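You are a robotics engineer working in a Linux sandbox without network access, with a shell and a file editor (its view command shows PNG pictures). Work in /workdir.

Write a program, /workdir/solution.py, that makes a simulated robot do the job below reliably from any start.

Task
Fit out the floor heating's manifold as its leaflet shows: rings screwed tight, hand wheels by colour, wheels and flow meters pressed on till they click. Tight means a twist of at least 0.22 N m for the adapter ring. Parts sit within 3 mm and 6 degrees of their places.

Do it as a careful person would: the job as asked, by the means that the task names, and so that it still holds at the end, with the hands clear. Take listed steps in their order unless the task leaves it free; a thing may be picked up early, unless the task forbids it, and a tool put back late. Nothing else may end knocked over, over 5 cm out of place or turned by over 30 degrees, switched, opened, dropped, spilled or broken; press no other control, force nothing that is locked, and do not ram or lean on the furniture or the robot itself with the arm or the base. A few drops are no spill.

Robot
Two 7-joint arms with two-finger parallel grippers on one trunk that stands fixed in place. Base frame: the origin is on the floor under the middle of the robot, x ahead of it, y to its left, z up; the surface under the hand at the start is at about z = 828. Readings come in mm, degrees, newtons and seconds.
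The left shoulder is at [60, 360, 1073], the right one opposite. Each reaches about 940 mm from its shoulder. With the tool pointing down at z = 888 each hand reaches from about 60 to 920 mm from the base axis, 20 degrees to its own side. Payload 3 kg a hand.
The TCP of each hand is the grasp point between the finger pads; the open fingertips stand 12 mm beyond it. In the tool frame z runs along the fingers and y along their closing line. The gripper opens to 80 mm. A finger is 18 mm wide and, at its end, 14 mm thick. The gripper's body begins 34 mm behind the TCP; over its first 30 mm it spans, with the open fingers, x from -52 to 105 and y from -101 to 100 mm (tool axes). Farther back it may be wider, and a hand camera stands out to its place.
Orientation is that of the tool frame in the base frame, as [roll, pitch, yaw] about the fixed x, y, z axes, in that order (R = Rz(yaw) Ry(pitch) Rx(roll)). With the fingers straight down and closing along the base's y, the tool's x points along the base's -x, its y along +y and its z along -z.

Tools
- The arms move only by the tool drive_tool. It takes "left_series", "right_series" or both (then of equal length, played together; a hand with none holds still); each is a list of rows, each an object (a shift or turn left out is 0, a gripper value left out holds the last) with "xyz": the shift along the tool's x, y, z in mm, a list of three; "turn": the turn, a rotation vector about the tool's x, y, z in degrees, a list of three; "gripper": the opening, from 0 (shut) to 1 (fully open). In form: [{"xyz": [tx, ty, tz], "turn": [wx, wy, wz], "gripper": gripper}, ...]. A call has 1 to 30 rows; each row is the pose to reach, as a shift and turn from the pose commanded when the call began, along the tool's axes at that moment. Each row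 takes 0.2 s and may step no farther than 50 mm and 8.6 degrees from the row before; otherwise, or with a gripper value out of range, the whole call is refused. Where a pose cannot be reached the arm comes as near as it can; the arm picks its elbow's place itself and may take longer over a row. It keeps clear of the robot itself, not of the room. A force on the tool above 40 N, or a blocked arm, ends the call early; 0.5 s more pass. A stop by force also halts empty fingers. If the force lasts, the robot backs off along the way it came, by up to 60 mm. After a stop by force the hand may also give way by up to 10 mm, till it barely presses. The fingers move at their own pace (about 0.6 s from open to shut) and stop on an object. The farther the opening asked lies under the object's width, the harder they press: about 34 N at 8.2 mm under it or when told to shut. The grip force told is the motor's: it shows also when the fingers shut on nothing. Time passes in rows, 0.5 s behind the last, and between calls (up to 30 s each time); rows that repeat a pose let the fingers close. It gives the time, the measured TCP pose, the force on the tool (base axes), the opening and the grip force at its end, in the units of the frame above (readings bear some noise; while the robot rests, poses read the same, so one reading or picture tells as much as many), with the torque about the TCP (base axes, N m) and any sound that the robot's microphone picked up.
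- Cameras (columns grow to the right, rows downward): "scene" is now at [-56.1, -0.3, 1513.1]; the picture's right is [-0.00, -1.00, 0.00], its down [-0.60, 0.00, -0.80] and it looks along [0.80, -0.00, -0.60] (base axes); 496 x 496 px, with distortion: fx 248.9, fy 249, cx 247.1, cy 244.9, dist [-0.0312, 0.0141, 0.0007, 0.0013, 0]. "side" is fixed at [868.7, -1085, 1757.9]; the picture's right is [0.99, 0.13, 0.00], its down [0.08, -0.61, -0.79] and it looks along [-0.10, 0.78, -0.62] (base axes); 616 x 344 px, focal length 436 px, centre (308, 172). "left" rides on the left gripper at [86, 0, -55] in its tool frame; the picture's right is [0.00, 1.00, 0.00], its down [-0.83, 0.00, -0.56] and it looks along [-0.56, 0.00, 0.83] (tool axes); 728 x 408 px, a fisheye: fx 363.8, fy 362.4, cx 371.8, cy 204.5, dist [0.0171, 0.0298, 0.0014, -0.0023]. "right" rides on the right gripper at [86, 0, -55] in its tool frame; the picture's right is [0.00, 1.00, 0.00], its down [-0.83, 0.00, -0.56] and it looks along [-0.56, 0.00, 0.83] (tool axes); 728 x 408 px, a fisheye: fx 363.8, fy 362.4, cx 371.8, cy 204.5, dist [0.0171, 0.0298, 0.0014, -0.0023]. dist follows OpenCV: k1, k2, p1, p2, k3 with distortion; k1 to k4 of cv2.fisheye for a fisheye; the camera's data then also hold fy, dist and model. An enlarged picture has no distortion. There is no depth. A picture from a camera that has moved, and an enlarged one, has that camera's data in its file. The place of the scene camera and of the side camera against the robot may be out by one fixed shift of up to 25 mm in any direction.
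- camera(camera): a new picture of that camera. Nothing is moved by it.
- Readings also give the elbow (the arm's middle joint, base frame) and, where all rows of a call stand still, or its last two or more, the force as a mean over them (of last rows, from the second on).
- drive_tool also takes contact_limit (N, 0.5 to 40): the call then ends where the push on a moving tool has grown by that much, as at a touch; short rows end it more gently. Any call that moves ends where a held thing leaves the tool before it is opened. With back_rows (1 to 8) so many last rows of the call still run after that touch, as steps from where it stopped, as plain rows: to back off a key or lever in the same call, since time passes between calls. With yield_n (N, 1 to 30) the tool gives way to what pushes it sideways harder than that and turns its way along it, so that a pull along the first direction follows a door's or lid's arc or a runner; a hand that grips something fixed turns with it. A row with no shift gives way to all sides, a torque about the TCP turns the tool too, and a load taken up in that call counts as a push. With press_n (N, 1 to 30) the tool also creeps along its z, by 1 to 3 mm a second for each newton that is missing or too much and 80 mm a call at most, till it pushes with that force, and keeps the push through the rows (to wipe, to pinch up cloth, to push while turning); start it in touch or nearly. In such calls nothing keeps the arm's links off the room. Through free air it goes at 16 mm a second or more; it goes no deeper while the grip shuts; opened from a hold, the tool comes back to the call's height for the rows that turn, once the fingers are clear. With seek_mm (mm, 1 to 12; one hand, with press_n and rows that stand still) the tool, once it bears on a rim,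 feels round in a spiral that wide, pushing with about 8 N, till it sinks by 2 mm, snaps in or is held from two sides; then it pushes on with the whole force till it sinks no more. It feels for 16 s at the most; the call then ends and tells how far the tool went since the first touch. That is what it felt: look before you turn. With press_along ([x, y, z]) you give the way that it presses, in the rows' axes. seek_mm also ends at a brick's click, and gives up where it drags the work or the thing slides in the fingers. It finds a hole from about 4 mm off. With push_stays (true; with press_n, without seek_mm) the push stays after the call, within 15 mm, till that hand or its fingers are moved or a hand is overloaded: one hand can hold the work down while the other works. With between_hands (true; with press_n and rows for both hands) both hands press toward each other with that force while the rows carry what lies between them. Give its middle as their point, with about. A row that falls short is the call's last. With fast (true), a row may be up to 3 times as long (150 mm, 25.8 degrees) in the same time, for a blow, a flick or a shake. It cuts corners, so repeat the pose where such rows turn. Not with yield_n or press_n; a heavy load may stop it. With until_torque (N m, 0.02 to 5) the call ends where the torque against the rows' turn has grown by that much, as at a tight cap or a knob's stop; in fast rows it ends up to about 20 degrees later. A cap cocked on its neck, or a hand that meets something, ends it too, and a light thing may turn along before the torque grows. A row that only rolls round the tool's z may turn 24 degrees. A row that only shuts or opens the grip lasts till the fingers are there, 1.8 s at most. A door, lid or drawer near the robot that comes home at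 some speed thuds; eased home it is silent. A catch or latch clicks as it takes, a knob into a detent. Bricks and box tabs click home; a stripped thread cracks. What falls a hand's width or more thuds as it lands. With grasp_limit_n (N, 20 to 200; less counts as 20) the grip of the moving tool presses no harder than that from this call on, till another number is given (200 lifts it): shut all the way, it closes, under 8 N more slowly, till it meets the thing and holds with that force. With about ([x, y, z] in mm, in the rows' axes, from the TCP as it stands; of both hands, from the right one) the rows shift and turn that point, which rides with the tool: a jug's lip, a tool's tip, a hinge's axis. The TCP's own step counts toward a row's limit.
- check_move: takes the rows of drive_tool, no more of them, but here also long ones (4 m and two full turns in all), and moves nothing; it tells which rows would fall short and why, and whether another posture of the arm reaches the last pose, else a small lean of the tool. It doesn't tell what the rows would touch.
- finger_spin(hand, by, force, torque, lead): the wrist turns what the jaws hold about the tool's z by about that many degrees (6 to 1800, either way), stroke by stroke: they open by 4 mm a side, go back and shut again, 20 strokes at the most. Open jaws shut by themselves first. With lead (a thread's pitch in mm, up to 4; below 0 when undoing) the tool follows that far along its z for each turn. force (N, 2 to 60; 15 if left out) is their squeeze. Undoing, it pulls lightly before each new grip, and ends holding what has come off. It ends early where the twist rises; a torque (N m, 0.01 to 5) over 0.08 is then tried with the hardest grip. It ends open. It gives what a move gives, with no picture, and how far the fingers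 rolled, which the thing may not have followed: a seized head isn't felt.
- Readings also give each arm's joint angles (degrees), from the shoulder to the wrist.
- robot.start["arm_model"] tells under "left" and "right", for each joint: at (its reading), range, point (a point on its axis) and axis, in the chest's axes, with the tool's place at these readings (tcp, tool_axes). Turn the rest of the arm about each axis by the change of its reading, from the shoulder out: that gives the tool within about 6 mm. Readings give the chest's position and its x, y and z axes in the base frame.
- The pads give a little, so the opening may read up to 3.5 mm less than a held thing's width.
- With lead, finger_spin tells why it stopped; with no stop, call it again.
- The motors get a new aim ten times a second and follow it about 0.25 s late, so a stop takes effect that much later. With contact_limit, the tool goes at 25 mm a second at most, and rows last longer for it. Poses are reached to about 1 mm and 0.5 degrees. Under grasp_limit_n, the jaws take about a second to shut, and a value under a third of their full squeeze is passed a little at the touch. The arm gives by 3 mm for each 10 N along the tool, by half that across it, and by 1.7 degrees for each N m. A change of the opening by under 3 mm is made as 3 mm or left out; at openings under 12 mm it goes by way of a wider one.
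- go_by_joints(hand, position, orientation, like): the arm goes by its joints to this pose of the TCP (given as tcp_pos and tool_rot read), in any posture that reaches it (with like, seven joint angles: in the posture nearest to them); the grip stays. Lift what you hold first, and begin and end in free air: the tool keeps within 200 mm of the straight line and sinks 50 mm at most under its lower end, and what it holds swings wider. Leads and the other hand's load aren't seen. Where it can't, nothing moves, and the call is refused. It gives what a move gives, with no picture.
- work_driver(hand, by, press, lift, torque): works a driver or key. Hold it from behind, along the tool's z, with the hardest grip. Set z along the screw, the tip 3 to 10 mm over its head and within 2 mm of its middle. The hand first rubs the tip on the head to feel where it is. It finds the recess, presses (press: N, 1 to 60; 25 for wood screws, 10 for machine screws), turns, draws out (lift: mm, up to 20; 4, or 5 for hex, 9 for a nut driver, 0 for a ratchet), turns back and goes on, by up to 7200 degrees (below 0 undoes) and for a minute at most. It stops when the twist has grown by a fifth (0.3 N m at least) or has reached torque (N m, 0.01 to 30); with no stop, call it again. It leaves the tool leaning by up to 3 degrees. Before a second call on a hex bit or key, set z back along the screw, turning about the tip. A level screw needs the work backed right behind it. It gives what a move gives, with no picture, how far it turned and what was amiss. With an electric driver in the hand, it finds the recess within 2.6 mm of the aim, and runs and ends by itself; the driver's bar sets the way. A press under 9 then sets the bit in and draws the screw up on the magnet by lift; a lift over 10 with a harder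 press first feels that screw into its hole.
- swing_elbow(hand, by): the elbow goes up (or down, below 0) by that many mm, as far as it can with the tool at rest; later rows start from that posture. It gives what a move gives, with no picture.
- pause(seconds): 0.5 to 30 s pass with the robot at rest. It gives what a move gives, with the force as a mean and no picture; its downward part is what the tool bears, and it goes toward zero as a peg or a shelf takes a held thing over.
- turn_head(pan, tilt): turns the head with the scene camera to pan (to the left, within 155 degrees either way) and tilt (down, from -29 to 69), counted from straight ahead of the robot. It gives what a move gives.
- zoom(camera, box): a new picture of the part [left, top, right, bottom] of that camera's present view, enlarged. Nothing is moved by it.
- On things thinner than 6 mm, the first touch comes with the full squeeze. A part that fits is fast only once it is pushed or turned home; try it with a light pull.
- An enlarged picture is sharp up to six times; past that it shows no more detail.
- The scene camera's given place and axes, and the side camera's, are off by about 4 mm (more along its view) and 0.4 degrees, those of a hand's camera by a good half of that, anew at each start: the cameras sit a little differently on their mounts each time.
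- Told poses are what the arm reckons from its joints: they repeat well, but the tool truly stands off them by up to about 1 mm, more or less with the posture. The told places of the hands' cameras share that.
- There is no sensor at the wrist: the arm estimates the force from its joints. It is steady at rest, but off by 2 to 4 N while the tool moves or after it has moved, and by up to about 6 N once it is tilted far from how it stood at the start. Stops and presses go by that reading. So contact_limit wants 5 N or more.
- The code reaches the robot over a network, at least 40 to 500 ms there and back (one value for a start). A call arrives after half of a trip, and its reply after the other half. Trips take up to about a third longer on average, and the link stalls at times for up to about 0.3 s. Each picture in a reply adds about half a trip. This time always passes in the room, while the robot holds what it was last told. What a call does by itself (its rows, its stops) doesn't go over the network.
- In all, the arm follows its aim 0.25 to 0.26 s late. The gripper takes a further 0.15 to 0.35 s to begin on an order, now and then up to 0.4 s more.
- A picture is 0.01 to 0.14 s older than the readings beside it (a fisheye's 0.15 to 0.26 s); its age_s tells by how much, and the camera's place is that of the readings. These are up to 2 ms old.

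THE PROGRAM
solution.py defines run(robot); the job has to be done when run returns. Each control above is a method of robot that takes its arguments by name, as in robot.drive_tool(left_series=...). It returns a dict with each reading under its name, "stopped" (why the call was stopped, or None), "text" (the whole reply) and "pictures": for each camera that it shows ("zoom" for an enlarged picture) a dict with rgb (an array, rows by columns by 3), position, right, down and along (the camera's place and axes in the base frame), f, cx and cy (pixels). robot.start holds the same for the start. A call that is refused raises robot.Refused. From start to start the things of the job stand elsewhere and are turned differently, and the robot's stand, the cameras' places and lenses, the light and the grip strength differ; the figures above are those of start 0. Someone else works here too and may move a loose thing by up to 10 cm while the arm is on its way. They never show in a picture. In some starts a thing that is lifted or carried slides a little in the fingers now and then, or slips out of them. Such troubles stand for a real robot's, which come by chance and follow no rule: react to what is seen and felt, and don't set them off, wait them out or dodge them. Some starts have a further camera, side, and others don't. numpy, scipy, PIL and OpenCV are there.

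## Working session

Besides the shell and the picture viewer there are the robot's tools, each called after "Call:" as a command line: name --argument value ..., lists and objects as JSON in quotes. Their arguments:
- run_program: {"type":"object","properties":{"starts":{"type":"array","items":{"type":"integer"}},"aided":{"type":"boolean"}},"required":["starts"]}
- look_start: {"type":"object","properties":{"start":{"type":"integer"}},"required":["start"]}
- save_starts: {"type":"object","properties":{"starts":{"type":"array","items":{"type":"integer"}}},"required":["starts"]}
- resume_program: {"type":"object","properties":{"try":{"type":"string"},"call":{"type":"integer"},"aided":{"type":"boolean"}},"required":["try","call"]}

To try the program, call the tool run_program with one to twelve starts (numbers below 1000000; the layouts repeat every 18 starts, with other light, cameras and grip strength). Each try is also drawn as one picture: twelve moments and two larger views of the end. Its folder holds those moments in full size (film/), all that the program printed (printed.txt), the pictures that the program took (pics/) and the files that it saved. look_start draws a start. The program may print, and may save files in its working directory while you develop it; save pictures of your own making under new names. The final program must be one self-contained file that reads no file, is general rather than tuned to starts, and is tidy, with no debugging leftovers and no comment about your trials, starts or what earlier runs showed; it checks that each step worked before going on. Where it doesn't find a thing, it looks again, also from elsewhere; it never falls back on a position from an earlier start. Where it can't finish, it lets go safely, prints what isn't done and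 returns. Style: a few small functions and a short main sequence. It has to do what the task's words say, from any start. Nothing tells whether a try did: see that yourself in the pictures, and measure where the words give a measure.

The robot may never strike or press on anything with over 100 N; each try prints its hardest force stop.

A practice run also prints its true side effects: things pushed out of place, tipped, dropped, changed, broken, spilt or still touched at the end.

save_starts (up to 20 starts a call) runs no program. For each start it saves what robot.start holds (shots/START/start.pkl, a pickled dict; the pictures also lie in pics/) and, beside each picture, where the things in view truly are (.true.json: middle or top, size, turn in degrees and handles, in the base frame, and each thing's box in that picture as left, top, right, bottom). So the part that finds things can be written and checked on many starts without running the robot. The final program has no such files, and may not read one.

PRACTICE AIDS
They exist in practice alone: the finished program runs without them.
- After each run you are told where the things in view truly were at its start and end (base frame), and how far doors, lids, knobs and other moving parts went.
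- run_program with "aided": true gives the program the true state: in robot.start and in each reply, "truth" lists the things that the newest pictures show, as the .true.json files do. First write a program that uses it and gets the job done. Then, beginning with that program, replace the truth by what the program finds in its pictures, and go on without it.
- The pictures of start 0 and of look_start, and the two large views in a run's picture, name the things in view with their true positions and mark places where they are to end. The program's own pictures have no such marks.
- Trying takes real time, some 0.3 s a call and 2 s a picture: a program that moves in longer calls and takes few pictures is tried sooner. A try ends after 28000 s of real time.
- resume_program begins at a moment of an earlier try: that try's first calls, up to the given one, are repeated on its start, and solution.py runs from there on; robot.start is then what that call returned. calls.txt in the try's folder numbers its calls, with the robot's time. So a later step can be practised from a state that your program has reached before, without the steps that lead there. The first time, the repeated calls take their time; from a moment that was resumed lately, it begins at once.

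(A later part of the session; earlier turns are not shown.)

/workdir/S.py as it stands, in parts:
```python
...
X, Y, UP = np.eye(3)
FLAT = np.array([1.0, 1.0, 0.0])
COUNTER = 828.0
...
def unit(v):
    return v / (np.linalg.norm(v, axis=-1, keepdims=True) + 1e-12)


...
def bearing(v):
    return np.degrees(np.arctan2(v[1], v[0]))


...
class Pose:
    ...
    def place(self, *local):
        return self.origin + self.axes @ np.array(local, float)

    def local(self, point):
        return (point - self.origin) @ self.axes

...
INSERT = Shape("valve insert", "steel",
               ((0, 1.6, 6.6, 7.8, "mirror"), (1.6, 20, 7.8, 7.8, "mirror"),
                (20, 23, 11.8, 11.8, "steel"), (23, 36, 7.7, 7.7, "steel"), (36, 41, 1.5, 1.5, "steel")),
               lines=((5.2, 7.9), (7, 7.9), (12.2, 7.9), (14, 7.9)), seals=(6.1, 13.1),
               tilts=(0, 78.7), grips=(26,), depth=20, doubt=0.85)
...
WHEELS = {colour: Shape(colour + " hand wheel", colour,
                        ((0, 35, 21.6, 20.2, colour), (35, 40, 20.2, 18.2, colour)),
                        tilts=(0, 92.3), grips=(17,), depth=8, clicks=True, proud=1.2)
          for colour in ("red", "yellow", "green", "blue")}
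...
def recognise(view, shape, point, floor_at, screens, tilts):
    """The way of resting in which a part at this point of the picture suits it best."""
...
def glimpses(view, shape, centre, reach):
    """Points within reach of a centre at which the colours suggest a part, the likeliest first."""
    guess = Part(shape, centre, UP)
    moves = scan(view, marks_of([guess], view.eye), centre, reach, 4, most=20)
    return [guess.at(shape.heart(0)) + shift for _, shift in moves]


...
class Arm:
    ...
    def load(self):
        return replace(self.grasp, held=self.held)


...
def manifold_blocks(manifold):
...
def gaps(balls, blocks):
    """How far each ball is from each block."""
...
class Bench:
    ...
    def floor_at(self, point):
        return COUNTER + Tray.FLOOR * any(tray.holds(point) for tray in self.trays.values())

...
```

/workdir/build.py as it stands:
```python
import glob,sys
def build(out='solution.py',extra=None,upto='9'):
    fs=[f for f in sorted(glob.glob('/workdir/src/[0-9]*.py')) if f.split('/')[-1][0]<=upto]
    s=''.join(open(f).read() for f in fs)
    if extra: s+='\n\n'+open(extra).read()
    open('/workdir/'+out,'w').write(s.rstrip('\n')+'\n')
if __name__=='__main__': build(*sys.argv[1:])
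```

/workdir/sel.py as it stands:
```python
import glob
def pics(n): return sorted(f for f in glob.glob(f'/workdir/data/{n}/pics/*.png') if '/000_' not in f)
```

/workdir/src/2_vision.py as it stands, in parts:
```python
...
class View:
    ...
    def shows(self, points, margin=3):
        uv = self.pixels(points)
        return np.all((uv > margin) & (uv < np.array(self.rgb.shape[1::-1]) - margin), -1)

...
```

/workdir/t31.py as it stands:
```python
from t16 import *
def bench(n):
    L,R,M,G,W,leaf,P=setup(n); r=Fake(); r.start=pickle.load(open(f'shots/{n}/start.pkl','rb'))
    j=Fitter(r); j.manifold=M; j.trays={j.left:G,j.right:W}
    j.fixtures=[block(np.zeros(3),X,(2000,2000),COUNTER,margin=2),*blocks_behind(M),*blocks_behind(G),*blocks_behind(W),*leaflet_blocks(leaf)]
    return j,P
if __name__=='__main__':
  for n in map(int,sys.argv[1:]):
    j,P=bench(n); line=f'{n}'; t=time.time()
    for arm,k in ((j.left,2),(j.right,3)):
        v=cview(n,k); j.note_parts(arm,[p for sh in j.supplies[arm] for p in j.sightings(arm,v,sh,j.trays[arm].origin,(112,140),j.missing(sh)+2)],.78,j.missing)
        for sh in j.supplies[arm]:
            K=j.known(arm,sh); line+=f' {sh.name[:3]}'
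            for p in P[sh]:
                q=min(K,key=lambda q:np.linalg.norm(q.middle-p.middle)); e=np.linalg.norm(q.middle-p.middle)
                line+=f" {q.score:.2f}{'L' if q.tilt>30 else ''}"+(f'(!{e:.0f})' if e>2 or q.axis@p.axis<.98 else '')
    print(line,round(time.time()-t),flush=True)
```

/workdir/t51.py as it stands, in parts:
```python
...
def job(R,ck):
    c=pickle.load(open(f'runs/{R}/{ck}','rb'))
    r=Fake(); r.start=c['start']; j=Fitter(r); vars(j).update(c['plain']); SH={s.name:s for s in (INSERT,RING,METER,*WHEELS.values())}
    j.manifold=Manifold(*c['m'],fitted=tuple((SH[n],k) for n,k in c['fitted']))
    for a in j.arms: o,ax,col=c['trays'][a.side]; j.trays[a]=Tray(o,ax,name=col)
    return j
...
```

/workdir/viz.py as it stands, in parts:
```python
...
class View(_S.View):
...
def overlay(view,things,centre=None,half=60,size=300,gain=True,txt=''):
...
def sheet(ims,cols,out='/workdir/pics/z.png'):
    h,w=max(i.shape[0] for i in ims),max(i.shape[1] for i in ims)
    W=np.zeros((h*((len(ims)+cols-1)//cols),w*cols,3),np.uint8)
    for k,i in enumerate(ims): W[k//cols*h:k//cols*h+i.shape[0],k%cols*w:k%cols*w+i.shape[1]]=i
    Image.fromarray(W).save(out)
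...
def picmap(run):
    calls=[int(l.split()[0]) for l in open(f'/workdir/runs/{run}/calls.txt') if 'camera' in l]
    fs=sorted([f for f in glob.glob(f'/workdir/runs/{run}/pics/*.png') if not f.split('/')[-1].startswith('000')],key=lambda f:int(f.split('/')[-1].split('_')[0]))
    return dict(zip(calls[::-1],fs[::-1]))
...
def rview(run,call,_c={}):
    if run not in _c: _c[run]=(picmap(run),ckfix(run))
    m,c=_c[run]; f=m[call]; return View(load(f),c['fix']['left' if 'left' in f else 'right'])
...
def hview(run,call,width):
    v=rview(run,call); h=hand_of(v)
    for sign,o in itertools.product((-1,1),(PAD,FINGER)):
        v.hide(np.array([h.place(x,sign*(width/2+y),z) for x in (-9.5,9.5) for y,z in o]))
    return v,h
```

```bash
cd /workdir && grep -n -E "INJECT|TRUTH|TROUBLE|GAVE|done step|torque|choose screw|screw_tight" runs/038_start18/log.txt | cut -c1-230 | awk -F: '$1>0' | sed -n '/done step 6\|GAVE UP step 6/,/done step 15\|GAVE UP step 15/p' | cut -d: -f2- | head -80
```

```text
[ 466  743] -- GAVE UP step 6 no valve insert is to be found
[ 478  761]     INJECT drop [609.5 332.1 850.3] -> [608.9 331.8 914.6] 1 3
[ 479  765]     TROUBLE the adapter ring has slipped out of the fingers 
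[ 482  769]   TRUTH [(array([606., 396., 840.]), 0), (array([610., 333., 840.]), 0), (array([613., 268., 840.]), 0), (array([641., 210., 840.]), 0)]
[ 506  804] -- done step 7
[ 517  823]     INJECT drop [609.4 333.6 914.4] -> [632.4 228.1 950. ] 3 12
[ 518  828]     TROUBLE the adapter ring has slipped out of the fingers 
[ 520  832]   TRUTH [(array([606., 396., 840.]), 0), (array([621., 181., 846.]), 155), (array([642., 211., 840.]), 0)]
[ 522  835]   TRUTH [(array([606., 396., 840.]), 0), (array([621., 181., 846.]), 155), (array([642., 211., 840.]), 0)]
[ 524  843]     TRUTH [(array([606., 396., 840.]), 0), (array([621., 181., 846.]), 155), (array([642., 211., 840.]), 0)]
[ 533  858]     TRUTH [(array([606., 396., 840.]), 0), (array([620., 181., 846.]), 155)]
[ 542  869]     TRUTH [(array([606., 396., 840.]), 0), (array([620., 181., 846.]), 155)]
[ 548  878]   TRUTH [(array([606., 396., 840.]), 0), (array([620., 181., 846.]), 155)]
[ 548  878] -- done step 8
[ 561  900]     INJECT drop [605.4 394.9 912.4] -> [644.  130.1 992.4] 10 16
[ 562  905]     TROUBLE the adapter ring has slipped out of the fingers 
[ 564  908]   TRUTH [(array([536.,  40., 836.]), 0), (array([620., 181., 846.]), 155)]
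[ 566  911]   TRUTH [(array([536.,  40., 836.]), 0), (array([620., 181., 846.]), 155)]
[ 568  916]     TRUTH [(array([536.,  40., 836.]), 0), (array([620., 181., 846.]), 155)]
[ 577  929]     TRUTH [(array([536.,  40., 836.]), 0)]
[ 580  935]     TROUBLE something is in the way of the left fingers 
[ 583  938]     TRUTH [(array([536.,  40., 836.]), 0)]
[ 586  944]     TROUBLE something is in the way of the left fingers 
[ 589  948]     TRUTH [(array([536.,  40., 836.]), 0)]
[ 597  961]   TRUTH [(array([536.,  40., 836.]), 0), (array([652., 361., 840.]), 180)]
[ 599  964]   TRUTH [(array([536.,  40., 836.]), 0), (array([652., 361., 840.]), 180)]
[ 601  970]     TRUTH [(array([536.,  40., 836.]), 0), (array([652., 361., 840.]), 180)]
[ 609  983]     TRUTH [(array([536.,  40., 836.]), 0)]
[ 617  995]     TRUTH [(array([536.,  40., 836.]), 0)]
[ 620 1015]     TROUBLE the adapter ring does not find its seat 
[ 623 1019]     TRUTH [(array([536.,  40., 836.]), 0)]
[ 630 1028]     TRUTH [(array([536.,  40., 836.]), 0)]
[ 633 1040]     TROUBLE the adapter ring does not find its seat 
[ 636 1044]     TRUTH [(array([536.,  40., 836.]), 0)]
[ 644 1057]   TRUTH [(array([536.,  40., 836.]), 0), (array([652., 332., 840.]), 180)]
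[ 646 1060]   TRUTH [(array([536.,  40., 836.]), 0), (array([652., 332., 840.]), 180)]
[ 648 1063]     TRUTH [(array([536.,  40., 836.]), 0), (array([652., 332., 840.]), 180)]
[ 659 1078]     TRUTH [(array([536.,  40., 836.]), 0)]
[ 668 1089]     TRUTH [(array([536.,  40., 836.]), 0)]
[ 671 1100]     TROUBLE the adapter ring does not find its seat 
[ 674 1106]     TRUTH [(array([536.,  40., 836.]), 0)]
[ 683 1117]     TRUTH [(array([536.,  40., 836.]), 0)]
[ 686 1126]     TROUBLE the adapter ring does not find its seat 
[ 689 1131]     TRUTH [(array([536.,  40., 836.]), 0)]
[ 697 1144]   TRUTH [(array([536.,  40., 836.]), 0), (array([651., 333., 840.]), 180)]
[ 699 1147]   TRUTH [(array([536.,  40., 836.]), 0), (array([651., 333., 840.]), 180)]
[ 701 1150]     TRUTH [(array([536.,  40., 836.]), 0), (array([651., 333., 840.]), 180)]
[ 712 1165]     TRUTH [(array([536.,  40., 836.]), 0)]
[ 720 1176]     TRUTH [(array([536.,  40., 836.]), 0)]
[ 723 1185]     TROUBLE the adapter ring does not find its seat 
[ 727 1192]     TRUTH [(array([536.,  40., 836.]), 0)]
[ 735 1202]     TRUTH [(array([536.,  40., 836.]), 0)]
[ 738 1212]     TROUBLE the adapter ring does not find its seat 
[ 739 1214] -- GAVE UP step 9 the adapter ring does not find its seat
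[ 741 1217]     TRUTH [(array([536.,  40., 836.]), 0)]
[ 742 1221]     INJECT drop [650.6 332.2 911.7] -> [650.8 332.1 862.1] 1 3
[ 743 1224]     TROUBLE the adapter ring has slipped out of the fingers 
[ 746 1228]   TRUTH [(array([536.,  40., 836.]), 0), (array([652., 332., 840.]), 180)]
[ 748 1231]   TRUTH [(array([536.,  40., 836.]), 0), (array([652., 332., 840.]), 180)]
[ 750 1234]     TRUTH [(array([536.,  40., 836.]), 0), (array([652., 332., 840.]), 180)]
[ 758 1246]     TRUTH [(array([536.,  40., 836.]), 0)]
[ 767 1258]     TRUTH [(array([536.,  40., 836.]), 0)]
[ 773 1265]   TRUTH [(array([536.,  40., 836.]), 0)]
[ 773 1265] -- done step 10
[ 773 1265] screw_tight 0
[ 773 1265]   choose screw the ring <opt 3.5 at [753.9  80.  918.5] h20 lean15 span35+11>
[ 775 1267]   choose screw the ring <opt 3.4 at [753.7  79.4 918.5] h20 lean15 span35+11>
[ 827 1398]   TROUBLE the ring does not come tight 
[ 829 1401] screw_tight 0
[ 829 1401]   choose screw the ring <opt 3.7 at [753.7  79.4 918.5] h20 lean20 span35+11>
[ 832 1409]   choose screw the ring <opt 3.8 at [755.2  78.  918.5] h20 lean20 span35+11>
[ 888 1541]   TROUBLE the ring does not come tight 
[ 890 1544] screw_tight 0
[ 890 1544]   choose screw the ring <opt 12.2 at [755.2  78.  918.5] h20 lean15 span35+11>
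[ 893 1553]   choose screw the ring <opt 11.8 at [754.4  79.5 918.5] h20 lean15 span35+11>
[ 949 1684]   TROUBLE the ring does not come tight 
[ 951 1687] screw_tight 0
[ 951 1687]   choose screw the ring <opt 11.8 at [754.4  79.5 918.5] h20 lean20 span35+11>
[ 954 1696]   choose screw the ring <opt 11.7 at [754.8  77.6 918.5] h20 lean20 span35+11>
[1010 1827]   TROUBLE the ring does not come tight 
```

```bash
cd /workdir && sed -n '/\[1010 1827\]/,/done step 11/p' runs/038_start18/log.txt | cut -c1-250 | tail -12; echo; sed -n '/\[ 767 1258\]/,/done step 10/p' runs/038_start18/log.txt | cut -c1-200; cat viz.py | head -70
```

```text
[1069 1971]   TROUBLE the ring does not come tight 
[1070 1972] set_jaws 45 w44.8 F[-0.6  1.5  0.7]
[1071 1973] screw_tight 0
[1071 1973]   choose screw the ring <opt 19.7 at [753.9  79.2 918.5] h20 lean20 span35+11>
[1074 1982]   view_manifold <[712.4 -14.2 828. ] y-1.1 s1.54>
[1074 1982]   choose screw the ring <opt 20.1 at [756.2  78.  918.5] h20 lean20 span35+11>
[1079 1990]   feel_to False miss [0.4 0.  0.4] F[-2.   1.1 -1.7]
[1109 2061]   * drive_tool [756.7, 78.4, 914.0] [179.4, 20.6, -157.1] F [-0.4, 1.0, -1.3] M [-0.2, -0.1, 0.22] w 36.0 g 25.6 q4 70.4  []
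[1111 2066]   * drive_tool [756.3, 78.7, 914.4] [179.6, 20.5, -156.9] F [-1.2, 0.8, 1.7] M [0.1, -0.24, 0.22] w 35.2 g 26.2 q4 70.3  []
[1113 2070]   * drive_tool [755.6, 77.9, 914.6] [179.6, 20.8, -138.1] F [-1.8, 0.5, -1.9] M [0.09, -0.29, 0.07] w 35.6 g 25.9 q4 70.7 stopped in row 5 (right hand): the torque grew by the amount asked; the commanded pose is now the measured one []
[1117 2076]   set_jaws 46 w45.8 F[-1.4  1.1 -1.5]
[1118 2078] -- done step 11

[ 767 1258]     TRUTH [(array([536.,  40., 836.]), 0)]
[ 767 1258]     see/held d[ 0.4 -0.1 -0. ] foot[ 0.2 -0.  -0. ] turn 1.8 s0.46
[ 768 1260]     feel_to True miss [ 0.2 -0.2 10.8] F[-0.1  0.1  1.3]
[ 770 1262]   set_jaws 51 w50.8 F[-0.2  0.6  1.4]
[ 773 1265]   TRUTH [(array([536.,  40., 836.]), 0)]
[ 773 1265]   view_manifold <[710.1 -12.2 828. ] y-1.1 s1.61>
[ 773 1265]   see/confirm d[2.3 1.5 0. ] turn 0.0 s1.39
[ 773 1265] -- done step 10
import build; build.build('S.py')
from S import *
from dev import load
import S as _S
class View(_S.View):
    def __init__(s,p,fix=np.zeros(3)): super().__init__(p); s.mount(fix)
    def mount(s,fix):
        fix=np.r_[fix,0,0,0]; axes=np.array([s.picture[k] for k in ('right','down','along')],float)
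        s.eye=np.asarray(s.picture['position'],float)+fix[:3]@axes; s.axes=rotation(fix[3:6])@axes
from sel import pics
import json,time
from PIL import Image
def truth(n): return json.load(open(f'/workdir/data/{n}/truth.json'))
def overlay(view,things,centre=None,half=60,size=300,gain=True,txt=''):
    im=view.rgb.copy()
    if centre is None: u0,v0,k=0,0,size/728; W,H=size,int(408*k)
    else:
        u,v=view.pixels(np.array(centre,float)); r=half*view.picture['f']/np.linalg.norm(centre-view.eye); k=size/(2*r); u0,v0=u-r,v-r; W=H=size
    im=cv2.warpAffine(im,np.array([[k,0,-k*u0],[0,k,-k*v0]]),(W,H),flags=cv2.INTER_CUBIC)
    im=(np.clip(im,0,1)**(.7 if gain else 1)*255).astype(np.uint8)
    for t in things:
        P=outline(t,view.eye)[:,:3] if isinstance(t,Part) else t
        for a,b in (view.pixels(P)-[u0,v0])*k:
            if 0<=a<W and 0<=b<H: cv2.circle(im,(int(a*16),int(b*16)),12,(0,255,255),-1,cv2.LINE_AA,4)
    for i,l in enumerate(txt.split('\n')): cv2.putText(im,l,(3,12+12*i),0,.4,(255,255,0))
    return im
def sheet(ims,cols,out='/workdir/pics/z.png'):
    h,w=max(i.shape[0] for i in ims),max(i.shape[1] for i in ims)
    W=np.zeros((h*((len(ims)+cols-1)//cols),w*cols,3),np.uint8)
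    for k,i in enumerate(ims): W[k//cols*h:k//cols*h+i.shape[0],k%cols*w:k%cols*w+i.shape[1]]=i
    Image.fromarray(W).save(out)
np.set_printoptions(precision=2,suppress=True,linewidth=170)
import pickle
FIX=pickle.load(open('/workdir/fix.pkl','rb'))
def cview(n,k):
    f=pics(n)[k]; return View(load(f),FIX[n,'L' if 'left' in f else 'R'][:6])
import glob
def picmap(run):
    calls=[int(l.split()[0]) for l in open(f'/workdir/runs/{run}/calls.txt') if 'camera' in l]
    fs=sorted([f for f in glob.glob(f'/workdir/runs/{run}/pics/*.png') if not f.split('/')[-1].startswith('000')],key=lambda f:int(f.split('/')[-1].split('_')[0]))
    return dict(zip(calls[::-1],fs[::-1]))
def crops(run,calls,box=(250,130,500,330),cols=4,w=400,gamma=1):
    m=picmap(run); ims=[]
    for c in calls:
        im=Image.open(m[c]).convert('RGB').crop(box); im=np.array(im.resize((w,int(w*im.height/im.width)),Image.BICUBIC))
        im=((im/255)**gamma*255).astype(np.uint8)
        cv2.putText(im,str(c),(3,14),0,.5,(255,255,0)); ims.append(im)
    sheet(ims,cols)
def ckfix(run):
    f=sorted(glob.glob(f'/workdir/runs/{run}/ck_*.pkl'))[0]; return pickle.load(open(f,'rb'))
def rview(run,call,_c={}):
    if run not in _c: _c[run]=(picmap(run),ckfix(run))
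    m,c=_c[run]; f=m[call]; return View(load(f),c['fix']['left' if 'left' in f else 'right'])
def hand_of(view):
    p=view.picture; cam=np.array([p['right'],p['down'],p['along']],float).T
    mount=np.array([[0,1,0],[-0.829,0,-0.559],[-0.559,0,0.829]]).T
    ax=Rotation.from_matrix(cam@mount.T).as_matrix(); return Pose(np.array(p['position'])-ax@[86,0,-55],ax)
def hview(run,call,width):
    v=rview(run,call); h=hand_of(v)
    for sign,o in itertools.product((-1,1),(PAD,FINGER)):
        v.hide(np.array([h.place(x,sign*(width/2+y),z) for x in (-9.5,9.5) for y,z in o]))
    return v,h
```

```bash
cd /workdir && grep -h -E "TRUTH.*\), (1[6-8][0-9])\)" runs/038_start21/log.txt | cut -c1-150 | awk 'NR%4==1' | head -8; sed -n '/\[ 597  961\]/,/\[ 609  983\]/p' runs/038_start18/log.txt | cut -c1-170;  grep -h -E "TRUTH.*\), (1[6-8][0-9])\)" runs/038_start18/log.txt | awk '{n=substr($0,2,4)+0} n>1118' | cut -c1-150 | head
```

```text
[ 597  961]   TRUTH [(array([536.,  40., 836.]), 0), (array([652., 361., 840.]), 180)]
[ 599  964]   TRUTH [(array([536.,  40., 836.]), 0), (array([652., 361., 840.]), 180)]
[ 599  964]   sightings ada[652. 362.]t0b0:1.53 r20
[ 599  964]   survey val[711. 157.]t0:0.70 ada[652. 362.]t0:1.53
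[ 599  964]   pick left <opt 0.6 at [652.  361.7 847. ] h96 lean0 span35+16>
[ 601  970]     TRUTH [(array([536.,  40., 836.]), 0), (array([652., 361., 840.]), 180)]
[ 601  970]     see/pick d[ 0.5 -1.   0. ] turn 0.0 s1.72
[ 603  974]     feel_to False miss [-0.1 -0.2  0. ] F[0.3 1.4 0.3]
[ 605  976]     set_jaws 0 w35.2 F[0.1 1.4 0.1]
[ 606  978]   put_in left 1
[ 606  978]     choose fit the adapter ring <opt 0.0 at [753.1  17.1 919. ] h-40 lean0 span35+10>
[ 609  983]     TRUTH [(array([536.,  40., 836.]), 0)]
[1533 2909]   TRUTH [(array([ 697., -192.,  848.]), 180)]
[1535 2914]     TRUTH [(array([ 697., -192.,  848.]), 180)]
[1542 2926]     TRUTH [(array([ 697., -192.,  848.]), 180)]
[1549 2934]     TRUTH [(array([ 697., -192.,  848.]), 180)]
[1561 2948]   TRUTH [(array([ 697., -192.,  848.]), 180)]
```

```bash
cd /workdir && cat > t61.py <<'E'
from viz import *
R='038_start18'; ims=[]
for call,c in ((597,(652,361,840)),(599,(652,361,840)),(601,(652,361,840)),(520,(621,181,846)),(522,(621,181,846)),(520,(606,396,840)),(471,(606,396,840)),(1533,(697,-192,848)),(1535,(697,-192,848)),(564,(536,40,836))):
    m=picmap(R); k=min(m,key=lambda x:abs(x-call))
    ims.append(overlay(rview(R,k),[],np.array(c,float),40,250,txt=str(k)))
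sheet(ims,5)
E
python3 t61.py; sed -n '/\[1530 /,/\[1565 /p' runs/038_start18/log.txt | cut -c1-170
```

```text
[1530 2902]     INJECT drop [ 677.1 -199.5 1019.8] -> [ 659.6 -261.8 1020. ] 3 12
[1531 2907]     * drive_tool [633.4, -354.3, 993.0] [179.7, -0.3, 179.7] F [-1.2, 0.6, -0.6] M [0.1, -0.28, 0.18] w 0.0 g 18.9 q4 114.9  ['heard: thud']
[1531 2907]     TROUBLE the red hand wheel has slipped out of the fingers 
[1531 2907] fit yellow hand wheel 1
[1533 2909]   TRUTH [(array([ 697., -192.,  848.]), 180)]
[1533 2909]   survey gre[ 605. -335.]t0:1.98 yel[ 721. -342.]t0:1.85 blu[ 731. -269.]t0:1.83 flo[ 707. -405.]t0:1.38 flo[ 577. -433.]t97:1.28 red[ 701. -191.]t0:1.55 flo[
[1533 2909]   pick right <opt 0.4 at [ 721.2 -341.6  862.6] h36 lean12 span42+16>
[1535 2914]     TRUTH [(array([ 697., -192.,  848.]), 180)]
[1535 2914]     see/pick d[0. 2. 0.] turn 0.0 s1.83
[1537 2918]     feel_to False miss [ 0.6  0.1 -0.4] F[-0.3  0.9  0.3]
[1539 2921]     set_jaws 0 w42.2 F[-0.4  0.9 -0.1]
[1540 2922]   put_in right 1
[1540 2922]     choose fit the yellow hand wheel <opt 0.2 at [754.9  16.9 938.8] h20 lean12 span42+10>
[1542 2926]     TRUTH [(array([ 697., -192.,  848.]), 180)]
[1542 2926]     view_manifold <[711.8 -14.  828. ] y-1.1 s1.57>
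[1542 2926]     see/held d[-0.2 -0.1  0.7] foot[-0.4 -0.1  0.8] turn 0.6 s0.54
[1542 2926]     choose fit the yellow hand wheel <opt 0.2 at [754.6  16.3 938.1] h20 lean13 span42+10>
[1547 2933]     feel_to False miss [ 0.1 -0.3  0.1] F[-0.6  2.2  0. ]
[1549 2934]     TRUTH [(array([ 697., -192.,  848.]), 180)]
[1549 2934]     see/held d[-0.5 -0.2  0.2] foot[-0.7 -0.2  0.2] turn 0.6 s0.58
[1550 2936]     feel_to True miss [-0.2  1.2  6.4] F[-0.7  2.   0.5]
[1551 2937]   * drive_tool [754.5, 16.6, 938.0] [179.9, 12.5, -159.7] F [-1.0, 0.8, 4.4] M [0.02, 0.03, 0.13] w 42.2 g 25.6 q4 69.5  []
[1552 2938]   * drive_tool [754.6, 16.7, 937.9] [179.9, 12.5, -159.7] F [-0.6, 0.6, 7.0] M [0.03, 0.05, 0.14] w 42.2 g 26.3 q4 69.4  []
[1553 2939]   * drive_tool [754.8, 16.9, 937.9] [179.9, 12.6, -159.7] F [-1.2, 0.6, 10.2] M [0.02, 0.04, 0.13] w 42.2 g 26.2 q4 69.4  []
[1554 2940]   * drive_tool [755.0, 17.1, 937.7] [179.9, 12.7, -159.7] F [-2.2, 0.1, 13.1] M [0.05, 0.02, 0.13] w 42.2 g 25.7 q4 69.4  []
[1555 2941]   * drive_tool [754.9, 17.2, 935.9] [179.8, 12.9, -159.7] F [-1.8, 1.9, 15.8] M [0.0, -0.13, 0.14] w 42.2 g 25.6 q4 69.8  ['heard: snap']
[1556 2942]   * drive_tool [754.9, 17.2, 935.9] [179.9, 12.5, -159.7] F [-1.3, 0.9, -0.1] M [0.05, -0.2, 0.15] w 42.2 g 26.3 q4 69.4  []
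[1556 2942]   press_home [754.9  17.2 935.9] F[-1.3  0.9 -0.1]
[1558 2944]   set_jaws 58 w57.2 F[-1.7  1.4 -0.6]
[1561 2948]   TRUTH [(array([ 697., -192.,  848.]), 180)]
[1561 2948]   view_manifold <[711.7 -14.1 828. ] y-1.0 s1.73>
[1561 2948]   see/confirm d[-0.4  0.2  0. ] turn 0.0 s1.70
[1561 2948] -- done step 16
[1561 2948] fit green hand wheel 2
[1563 2952]   survey gre[ 605. -335.]t0:1.97 blu[ 732. -269.]t0:1.88 flo[ 708. -405.]t0:1.47 red[ 702. -190.]t0:1.56 flo[ 670. -421.]t97:1.26 flo[ 577. -433.]t97:1.25 flo
[1563 2952]   pick right <opt 0.1 at [ 605.3 -334.6  861. ] h12 lean0 span42+16>
[1565 2956]     see/pick d[-0.1  0.9  0. ] turn 0.0 s1.87
```

View /workdir/pics/z.png

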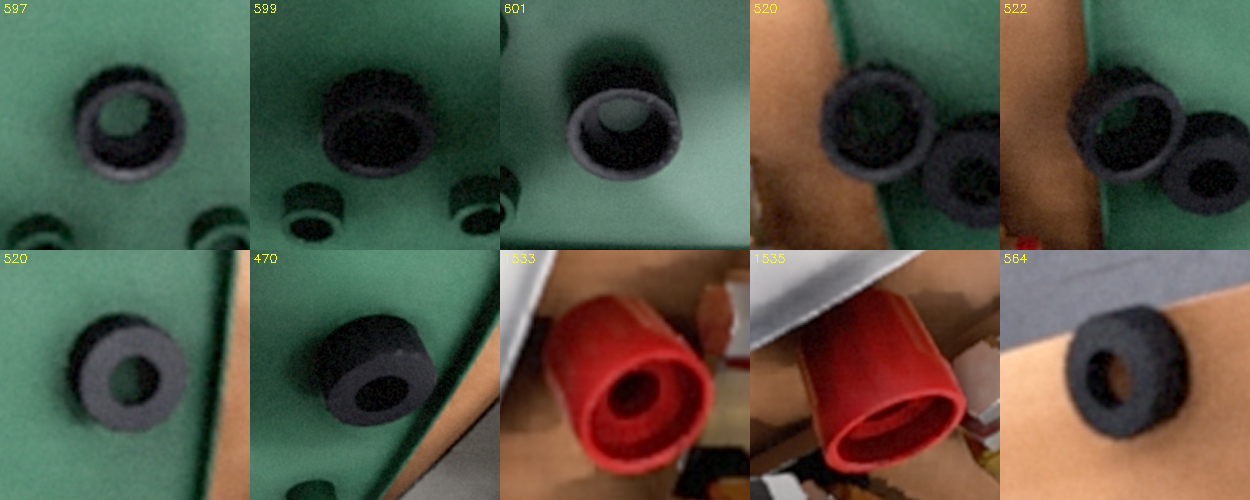

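```bash
cd /workdir && ls runs | tr '\n' ' ' | cut -c1-2000 | tail -c 900; echo; grep -E "TROUBLE|survey|pick " runs/036_start70/log.txt | cut -c1-150 | head -24; echo; grep -E "INJECT|TRUTH|GAVE" runs/038_start18/log.txt | awk '{n=substr($0,2,4)+0} n<467' | cut -c1-120 | uniq -f3 | tail -5;  grep -E "INJECT|TRUTH|GAVE" runs/038_start21/log.txt | cut -c1-120 | uniq -f3 | grep -B2 GAVE
```

```text
015_start15 015_start16 015_start17 015_start9 016_start6 017_start6 018_start6 019_start0 020_start0 021_start0 022_start2 022_start7 023_start2 023_start8 024_start0 025_start20 025_start22 026_start20 027_start20 028_start26 028_start32 029_start1 029_start10 029_start11 029_start15 029_start5 029_start7 030_start38 030_start44 031_start44 032_start31 032_start35 033_start49 033_start62 034_start62 035_start63 035_start66 035_start68 035_start70 036_start70 037_start76 037_start80 038_start18 038_start21 039_start90 039_start91 039_start93 039_start95 040_start100 040_start101 040_start102 040_start104 040_start105 040_start106 040_start107 040_start92 040_start94 040_start96 040_start98 040_start99 041_start108016 041_start126012 041_start144009 041_start162004 041_start180017 041_start18007 041_start198010 041_start216015 041_start36013 041_start54002 041_start72008 041_start90014 

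[ 161  240]   survey ada[723. 370.]t0:2.09 ada[722. 434.]t0:2.08 ada[724. 306.]t0:1.98 ada[717. 511.]t0:1.90 val[783. 258.]t79:1.02
[ 161  240]   pick left <opt 13.9 at [795.6 255.3 845.3] h91 lean50 span35+14>
[ 164  252]     see/pick d[-0.1  0.9  0. ] turn 0.5 s0.88
[ 173  263]     TROUBLE the valve insert has slipped out of the fingers 
[ 195  297]   survey ada[723. 433.]t0:2.07 ada[724. 369.]t0:2.07 ada[725. 305.]t0:2.03 ada[718. 510.]t0:1.95
[ 195  297]   TROUBLE no valve insert is to be found 
[ 218  333]   survey ada[724. 369.]t0:2.12 ada[723. 433.]t0:2.06 ada[725. 304.]t0:2.01 ada[717. 510.]t0:1.94
[ 218  333]   TROUBLE no valve insert is to be found 
[ 241  371]   survey ada[724. 369.]t0:2.09 ada[723. 433.]t0:2.06 ada[725. 305.]t0:2.00 ada[718. 510.]t0:1.94
[ 241  371]   TROUBLE no valve insert is to be found 
[ 262  401]   survey ada[724. 368.]t0:2.09 ada[723. 433.]t0:2.09 ada[725. 304.]t0:1.99 ada[718. 510.]t0:1.92
[ 262  401]   TROUBLE no valve insert is to be found 
[ 283  432]   survey ada[724. 368.]t0:2.10 ada[723. 432.]t0:2.08 ada[725. 304.]t0:1.99 ada[717. 509.]t0:1.94
[ 283  432]   TROUBLE no valve insert is to be found 
[ 303  462]   survey ada[724. 369.]t0:2.10 ada[723. 433.]t0:2.06 ada[725. 305.]t0:2.01 ada[717. 510.]t0:1.93
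[ 303  462]   TROUBLE no valve insert is to be found 
[ 320  487]   survey ada[724. 370.]t0:2.11 ada[723. 434.]t0:2.07 ada[725. 305.]t0:1.99 ada[718. 511.]t0:1.93 val[805. 235.]t79:0.92
[ 320  487]   pick left <opt 31.1 at [787.9 248.9 848.7] h-73 lean25 span35+7>
[ 322  496]     see/pick d[-0.8 -1.1  0. ] turn 2.1 s1.05
[ 325  501]     TROUBLE something is in the way of the left fingers 
[ 344  532]   survey ada[724. 369.]t0:2.11 ada[723. 433.]t0:2.08 ada[725. 305.]t0:2.02 ada[718. 510.]t0:1.93
[ 344  532]   TROUBLE no valve insert is to be found 

[ 136  213]   TRUTH [(array([709., 153., 840.]), 96), (array([564., 113., 840.]), 78)]
[ 149  236]     TRUTH [(array([709., 153., 840.]), 96), (array([564., 113., 840.]), 78)]
[ 160  253]     TRUTH [(array([709., 153., 840.]), 96)]
[ 172  270]   TRUTH [(array([709., 153., 840.]), 96)]
[ 466  743] -- GAVE UP step 6 no valve insert is to be found
[ 207  347]     TRUTH [(array([677., 116., 886.]), 78)]
[ 224  379]   TRUTH [(array([677., 116., 886.]), 78)]
[ 495  803] -- GAVE UP step 6 no valve insert is to be found
--
[ 605  987]     TRUTH [(array([ 429., 2223.,   18.]), 90)]
[ 618 1005]   TRUTH [(array([ 429., 2223.,   18.]), 90)]
[ 730 1179] -- GAVE UP step 10 no adapter ring is to be found
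[ 847 1409] -- GAVE UP step 11 the fingers have not got the ring
--
[1130 1946]     INJECT drop [ 613.3 -328.8  926.3] -> [ 667.4 -119.6 1006.3] 6 10
[1133 1955]   TRUTH [(array([ 706., -172.,  850.]), 93)]
[1284 2173] -- GAVE UP step 17 no green hand wheel is to be found
--
[1299 2197]     INJECT drop [ 678.9  -73.6 1031.6] -> [ 711.5  -91.4 1016.8] 1 4
[1302 2205]   TRUTH [(array([706., -78., 886.]), 154)]
[1396 2350] -- GAVE UP step 18 no blue hand wheel is to be found
```

```bash
cd /workdir && cat > t62.py <<'E'
from viz import *
ims=[]
for R,lo,hi,c in (('036_start70',150,345,(800,238,840)),('038_start18',180,465,(709,153,840)),('038_start21',1133,1284,(706,-172,850)),('038_start21',230,495,(677,116,886))):
    m=picmap(R); c=np.array(c,float); best=[]
    off=0
    if R.startswith('036'): lo,hi=0,999
    ck=pickle.load(open(sorted(glob.glob(f'runs/{R.replace("036","035")}/ck_*.pkl'))[0],'rb'))
    for k,f in m.items():
        if lo<=k<=hi:
            p=json.load(open(f[:-4]+'.json')); d=np.array(p['position'])-c
            if unit(-d)@np.array(p['along'])>0.8: best.append((np.linalg.norm(d[:2])+0.3*d[2],k,f))
    best.sort()
    for _,k,f in (best[0],best[len(best)//4]):
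        ims.append(overlay(View(load(f),ck['fix']['left' if 'left' in f else 'right']),[],c,70,300,txt=f'{R} {k}'))
sheet(ims,4)
E
python3 t62.py
```

```text
(no output)
```

View /workdir/pics/z.png

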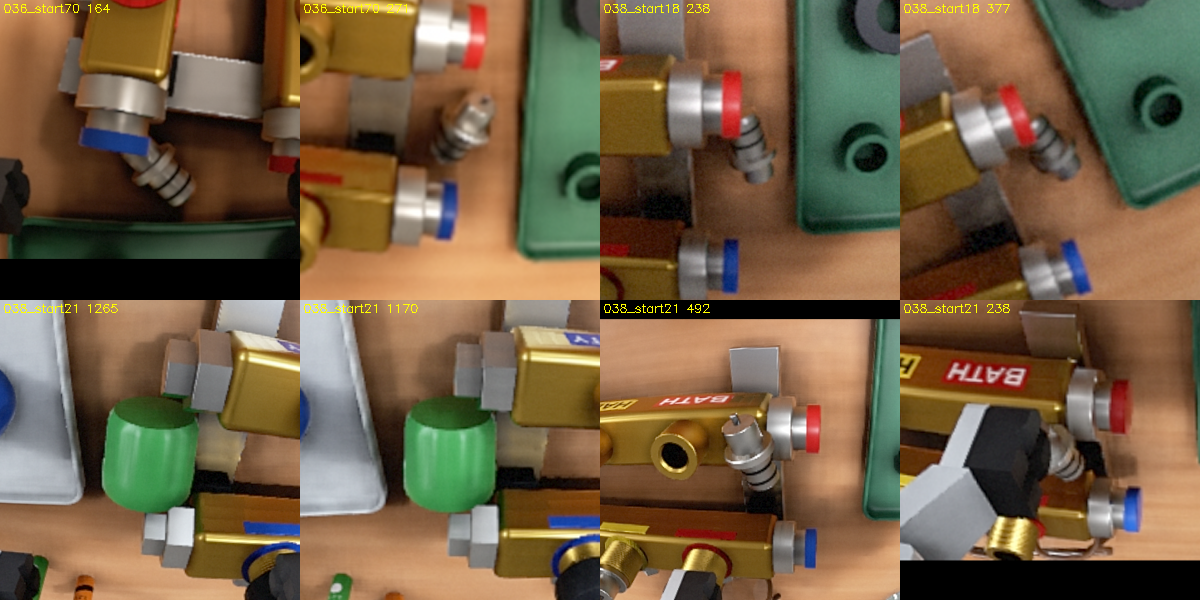

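```bash
cd /workdir && cat t51.py; sed -n '/\[1133 /,/\[1175 /p' runs/038_start21/log.txt | grep -v TRUTH | cut -c1-210 | head -30; ls runs/038_start21/ck_* runs/038_start18/ck_* | tr '\n' ' ' | sed 's/runs\/038_//g'
```

```text
from t31 import *
def job(R,ck):
    c=pickle.load(open(f'runs/{R}/{ck}','rb'))
    r=Fake(); r.start=c['start']; j=Fitter(r); vars(j).update(c['plain']); SH={s.name:s for s in (INSERT,RING,METER,*WHEELS.values())}
    j.manifold=Manifold(*c['m'],fitted=tuple((SH[n],k) for n,k in c['fitted']))
    for a in j.arms: o,ax,col=c['trays'][a.side]; j.trays[a]=Tray(o,ax,name=col)
    return j
if __name__=='__main__':
  R='036_start70'; j=job(R,'ck_157.pkl'); T=j.trays[j.left]; true=np.array([787,245,840.])
  taken=np.array(j.fixtures+manifold_blocks(j.manifold))
  for k in (177,179,181,183,185,187,189,191,193,195,318,320):
    v,h=hview(R,k,80); c=v.eye+v.axes[2]*(836-v.eye[2])/v.axes[2][2]
    F=find_parts(v,INSERT,true,(130,170),j.floor_at,T.cups(),12,INSERT.tilts)
    s=''
    for i,p in enumerate(F):
        los=gaps(np.linspace([*p.middle,4],[*v.eye,4],30),taken).min(); e=np.linalg.norm(p.middle-true)
        s+=f" {'*' if e<15 else ''}{p.score:.2f}{'x' if los<0 else ''}"+(f'(e{e:.0f} t{p.tilt:.0f} b{bearing(p.axis):.0f})' if e<15 else '')
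    print(k,v.eye.round(),s)
[1135 1959]   sightings  r20
[1137 1961]   sightings gre[ 711. -170.]t92b-19:1.12 r130
[1139 1965]   sightings  r20
[1141 1967]   sightings gre[ 711. -174.]t92b-9:1.26 r130
[1143 1969]   sightings  r20
[1145 1972]   sightings  r130
[1147 1975]   sightings gre[ 706. -173.]t92b178:1.55 r130
[1149 1978]   sightings  r20
[1151 1981]   sightings gre[ 718. -186.]t92b59:0.74 r130
[1153 1984]   sightings  r20
[1153 1984]   survey blu[ 690. -264.]t0:2.01 flo[ 617. -446.]t0:1.57 flo[ 660. -461.]t0:1.47 flo[ 637. -408.]t97:1.10 flo[ 743. -434.]t97:0.98
[1153 1984]   TROUBLE no green hand wheel is to be found 
[1154 1986] fit green hand wheel 2
[1158 1991]   sightings  r20
[1160 1994]   sightings  r130
[1162 1997]   sightings gre[ 716. -174.]t92b87:1.44 r130
[1164 1999]   sightings  r20
[1166 2002]   sightings  r130
[1168 2005]   sightings gre[ 706. -171.]t92b178:1.63 r130
[1170 2008]   sightings  r20
[1172 2010]   sightings  r130
[1172 2010]   survey blu[ 691. -264.]t0:1.99 flo[ 617. -446.]t0:1.51 flo[ 660. -461.]t0:1.44 flo[ 636. -407.]t97:1.10 flo[ 743. -434.]t97:1.00
[1172 2010]   TROUBLE no green hand wheel is to be found 
[1172 2010] fit green hand wheel 2
[1176 2018]   sightings  r20
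[1178 2020]   sightings  r130
[1180 2023]   sightings gre[ 711. -174.]t92b-6:1.39 r130
[1182 2025]   sightings  r20
[1184 2028]   sightings  r130
[1186 2030]   sightings gre[ 706. -177.]t92b174:1.16 r130
start18/ck_1118.pkl start18/ck_118.pkl start18/ck_1278.pkl start18/ck_1321.pkl start18/ck_1561.pkl start18/ck_172.pkl start18/ck_1845.pkl start18/ck_1931.pkl start18/ck_1987.pkl start18/ck_28.pkl start18/ck_506.pkl start18/ck_548.pkl start18/ck_72.pkl start18/ck_773.pkl start21/ck_1023.pkl start21/ck_1119.pkl start21/ck_133.pkl start21/ck_1454.pkl start21/ck_1533.pkl start21/ck_1612.pkl start21/ck_1681.pkl start21/ck_224.pkl start21/ck_28.pkl start21/ck_536.pkl start21/ck_580.pkl start21/ck_618.pkl start21/ck_83.pkl start21/ck_888.pkl start21/ck_933.pkl start21/ck_976.pkl 
```

```bash
cd /workdir && cat > t63.py <<'E'
from t51 import *
import sys
CASES=(('036_start70','035_start70',None,INSERT,(787,243,840),'left',175,318),('038_start18',None,'ck_172.pkl',INSERT,(709,153,840),'left',173,300),('038_start21',None,'ck_1119.pkl',WHEELS['green'],(706,-172,850),'right',1133,1200))
for R,_,ck,shape,true,side,lo,hi in CASES:
    j=job(R,ck or 'ck_157.pkl'); arm=getattr(j,side); true=np.array(true,float); print(R, j.manifold.local(true))
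    solids=np.array(j.fixtures+manifold_blocks(j.manifold))
    for k in sorted(picmap(R)):
        if not lo<=k<=hi: continue
        v,h=hview(R,k,80)
        if not v.shows(true,15) or np.linalg.norm((v.eye-true)[:2])>230: continue
        los=gaps(np.linspace([*true,0],[*v.eye,0],60),solids).min()
        def bare(point):
            if j.floor_at(point)==COUNTER: point=point+(v.eye-point)*(COUNTER+3-point[2])/(v.eye-point)[2]
            return gaps(np.linspace([*point,2],[*v.eye,2],60),solids).min()
        c=h.place(-0.2*195,0,195); G=glimpses(v,shape,c*FLAT+828*UP,(130,170))
        e=[np.linalg.norm(np.cross(unit(g-v.eye),true-v.eye)) for g in G]
        if not e: continue
        i=int(np.argmin(e)); s=f'{k} eye{(v.eye-true).round()} los{los:.0f} off{(true-c)[:2].round()} glimpse {i} e{e[i]:.0f} bare{bare(G[i]):.0f} rank{sum(bare(g)>0 for g in G[:i])}'
        if los>0:
            p=recognise(v,shape,true,j.floor_at,[],shape.tilts); s+=f' s{p.score:.2f} t{p.tilt:.0f} b{bearing(p.axis):.0f} e{np.linalg.norm(p.middle-true):.0f}'
            print(s)
E
python3 t63.py 2>&1 | tail -60
```

```text
256 eye[-58. 213. 265.] los12 off[ -54. -160.] glimpse 9 e4 bare1 rank3 s0.73 t79 b153 e2
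258 eye[-195.  -27.  167.] los3 off[69. 28.] glimpse 11 e15 bare1 rank9 s0.97 t0 b0 e46
265 eye[-150.  158.  267.] los12 off[  25. -157.] glimpse 2 e7 bare1 rank0 s0.73 t79 b153 e1
267 eye[-107.   -1.  166.] los12 off[-18.   1.] glimpse 3 e6 bare1 rank0 s1.20 t79 b150 e1
269 eye[-189.  104.  265.] los12 off[  75. -155.] glimpse 8 e8 bare-0 rank7 s0.57 t0 b0 e10
271 eye[-150.  -13.  265.] los12 off[26. 13.] glimpse 3 e3 bare1 rank0 s0.73 t79 b152 e2
273 eye[-197.  -24.  176.] los3 off[73. 24.] glimpse 11 e14 bare1 rank9 s0.93 t79 b151 e2
277 eye[-58. 212. 264.] los12 off[ -55. -158.] glimpse 4 e2 bare1 rank1 s0.67 t79 b152 e1
279 eye[-197.  -27.  166.] los2 off[70. 28.] glimpse 0 e16 bare-9 rank0 s0.98 t0 b0 e47
285 eye[-152.  158.  266.] los12 off[  28. -157.] glimpse 2 e8 bare-1 rank0 s0.70 t79 b152 e2
287 eye[-107.    1.  166.] los12 off[-20.  -1.] glimpse 3 e9 bare1 rank0 s1.12 t79 b150 e2
289 eye[-189.  105.  265.] los12 off[  75. -157.] glimpse 8 e9 bare1 rank7 s0.54 t79 b150 e2
291 eye[-149.  -12.  265.] los12 off[26. 11.] glimpse 4 e5 bare1 rank0 s0.66 t79 b153 e3
293 eye[-196.  -24.  174.] los3 off[69. 25.] glimpse 12 e14 bare1 rank10 s1.03 t0 b0 e45
297 eye[-58. 214. 265.] los12 off[ -54. -160.] glimpse 3 e5 bare1 rank1 s0.77 t79 b149 e1
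299 eye[-195.  -28.  166.] los2 off[69. 28.] glimpse 11 e15 bare1 rank9 s0.98 t0 b0 e45
306 eye[-150.  160.  263.] los12 off[  24. -158.] glimpse 2 e7 bare1 rank0 s0.72 t79 b149 e2
308 eye[-107.    1.  167.] los12 off[-18.  -0.] glimpse 3 e9 bare1 rank0 s1.13 t79 b151 e2
310 eye[-189.  104.  265.] los12 off[  75. -157.] glimpse 9 e9 bare1 rank8 s0.64 t79 b151 e2
312 eye[-151.  -11.  265.] los12 off[27. 12.] glimpse 3 e3 bare1 rank0 s0.76 t79 b154 e2
314 eye[-196.  -25.  175.] los3 off[70. 25.] glimpse 12 e13 bare1 rank10 s1.04 t0 b0 e44
318 eye[-58. 214. 265.] los12 off[ -54. -160.] glimpse 2 e3 bare1 rank0 s0.66 t79 b103 e6
038_start18 [ -4.83 166.4   12.  ]
176 eye[-104.   -4.  171.] los2 off[-24.   3.] glimpse 4 e9 bare1 rank1 s0.78 t79 b20 e3
184 eye[-160.   74.  237.] los11 off[ 50. -14.] glimpse 3 e8 bare1 rank1 s0.59 t0 b0 e9
188 eye[-106.   -1.  178.] los3 off[-20.   0.] glimpse 4 e9 bare1 rank1 s0.86 t79 b22 e4
193 eye[-137.   -3.  142.] los2 off[-39.   1.] glimpse 6 e12 bare1 rank1 s0.59 t79 b27 e14
199 eye[-152.   -8.  236.] los2 off[26. 16.] glimpse 3 e7 bare1 rank0 s0.68 t79 b8 e3
201 eye[-132.    3.  143.] los3 off[-43.  -4.] glimpse 7 e5 bare1 rank2 s0.67 t79 b37 e13
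211 eye[-76.  78. 237.] los12 off[ -36. -140.] glimpse 0 e9 bare1 rank0 s0.98 t79 b26 e4
213 eye[-141.    2.  143.] los3 off[-34.  -3.] glimpse 7 e7 bare1 rank2 s0.65 t79 b38 e14
226 eye[-139.    2.  152.] los3 off[-36.  -3.] glimpse 7 e6 bare1 rank2 s0.63 t79 b42 e14
234 eye[-181.   29.  238.] los6 off[ 54. -11.] glimpse 3 e6 bare1 rank1 s0.54 t79 b22 e5
238 eye[-98.  -2. 169.] los3 off[-29.  -0.] glimpse 3 e9 bare1 rank0 s0.85 t79 b20 e4
244 eye[-108.  163.  237.] los12 off[ -18. -181.] glimpse 1 e8 bare1 rank0 s0.96 t79 b33 e3
246 eye[-139.   -1.  143.] los3 off[-37.  -0.] glimpse 7 e13 bare1 rank2 s0.45 t79 b28 e5
259 eye[-137.   -4.  143.] los2 off[-38.   1.] glimpse 7 e9 bare1 rank2 s0.68 t79 b21 e14
267 eye[-171.   59.  237.] los9 off[59. -2.] glimpse 8 e11 bare1 rank6 s0.50 t79 b39 e7
273 eye[-102.  105.  237.] los12 off[ -11. -163.] glimpse 0 e8 bare1 rank0 s0.96 t79 b25 e3
275 eye[-139.   -1.  143.] los3 off[-38.  -2.] glimpse 5 e11 bare1 rank1 s0.56 t0 b0 e17
038_start21 [   6.44 -157.91   22.  ]
1135 eye[-105.   -7.  166.] los14 off[-22.   8.] glimpse 0 e10 bare-3 rank0 s1.53 t92 b178 e1
1139 eye[-105.    4.  166.] los13 off[-24.  -2.] glimpse 0 e8 bare-2 rank0 s1.36 t92 b88 e10
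1141 eye[-166.   83.  226.] los5 off[ 48. -37.] glimpse 0 e8 bare1 rank0 s1.49 t92 b-180 e1
1143 eye[-106.   -1.  166.] los13 off[-22.   3.] glimpse 0 e7 bare0 rank0 s1.53 t92 b178 e1
1147 eye[ -64. -105.  225.] los21 off[-59. 141.] glimpse 0 e11 bare1 rank0 s1.55 t92 b178 e1
1149 eye[-111.   -0.  166.] los13 off[-17.   2.] glimpse 0 e9 bare-3 rank0 s1.37 t92 b88 e5
1153 eye[-99. -13. 166.] los16 off[-29.  14.] glimpse 0 e9 bare-2 rank0 s1.55 t92 b178 e1
1158 eye[-137.   -7.  140.] los7 off[-38.   7.] glimpse 0 e9 bare-9 rank0 s1.38 t92 b-7 e6
1162 eye[-131.  -20.  224.] los16 off[ 3. 36.] glimpse 0 e9 bare-1 rank0 s1.62 t92 b178 e1
1164 eye[-101.   -0.  166.] los14 off[-27.   3.] glimpse 0 e8 bare-0 rank0 s1.38 t92 b89 e11
1168 eye[-122. -174.  226.] los21 off[ -5. 184.] glimpse 0 e12 bare1 rank0 s1.63 t92 b178 e1
1170 eye[-110.    2.  166.] los13 off[-19.  -1.] glimpse 0 e7 bare-1 rank0 s1.57 t92 b177 e1
1176 eye[-138.   -6.  139.] los7 off[-38.   6.] glimpse 0 e10 bare-9 rank0 s1.38 t92 b-7 e7
1180 eye[-140.  -21.  225.] los15 off[ 17. -13.] glimpse 0 e8 bare0 rank0 s1.60 t92 b178 e1
1182 eye[-106.   -2.  167.] los14 off[-23.   3.] glimpse 0 e7 bare0 rank0 s1.53 t92 b178 e1
1186 eye[ -69. -191.  225.] los21 off[-58. 206.] glimpse 0 e27 bare1 rank0 s1.59 t92 b178 e1
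1188 eye[-111.   -5.  167.] los14 off[-17.   5.] glimpse 0 e9 bare-3 rank0 s1.53 t92 b178 e1
1194 eye[-137.   -5.  139.] los7 off[-41.   8.] glimpse 0 e9 bare-8 rank0 s1.47 t92 b-177 e2
1198 eye[-194.  -23.  226.] los10 off[68. -4.] glimpse 0 e8 bare-6 rank0 s1.50 t92 b179 e1
```

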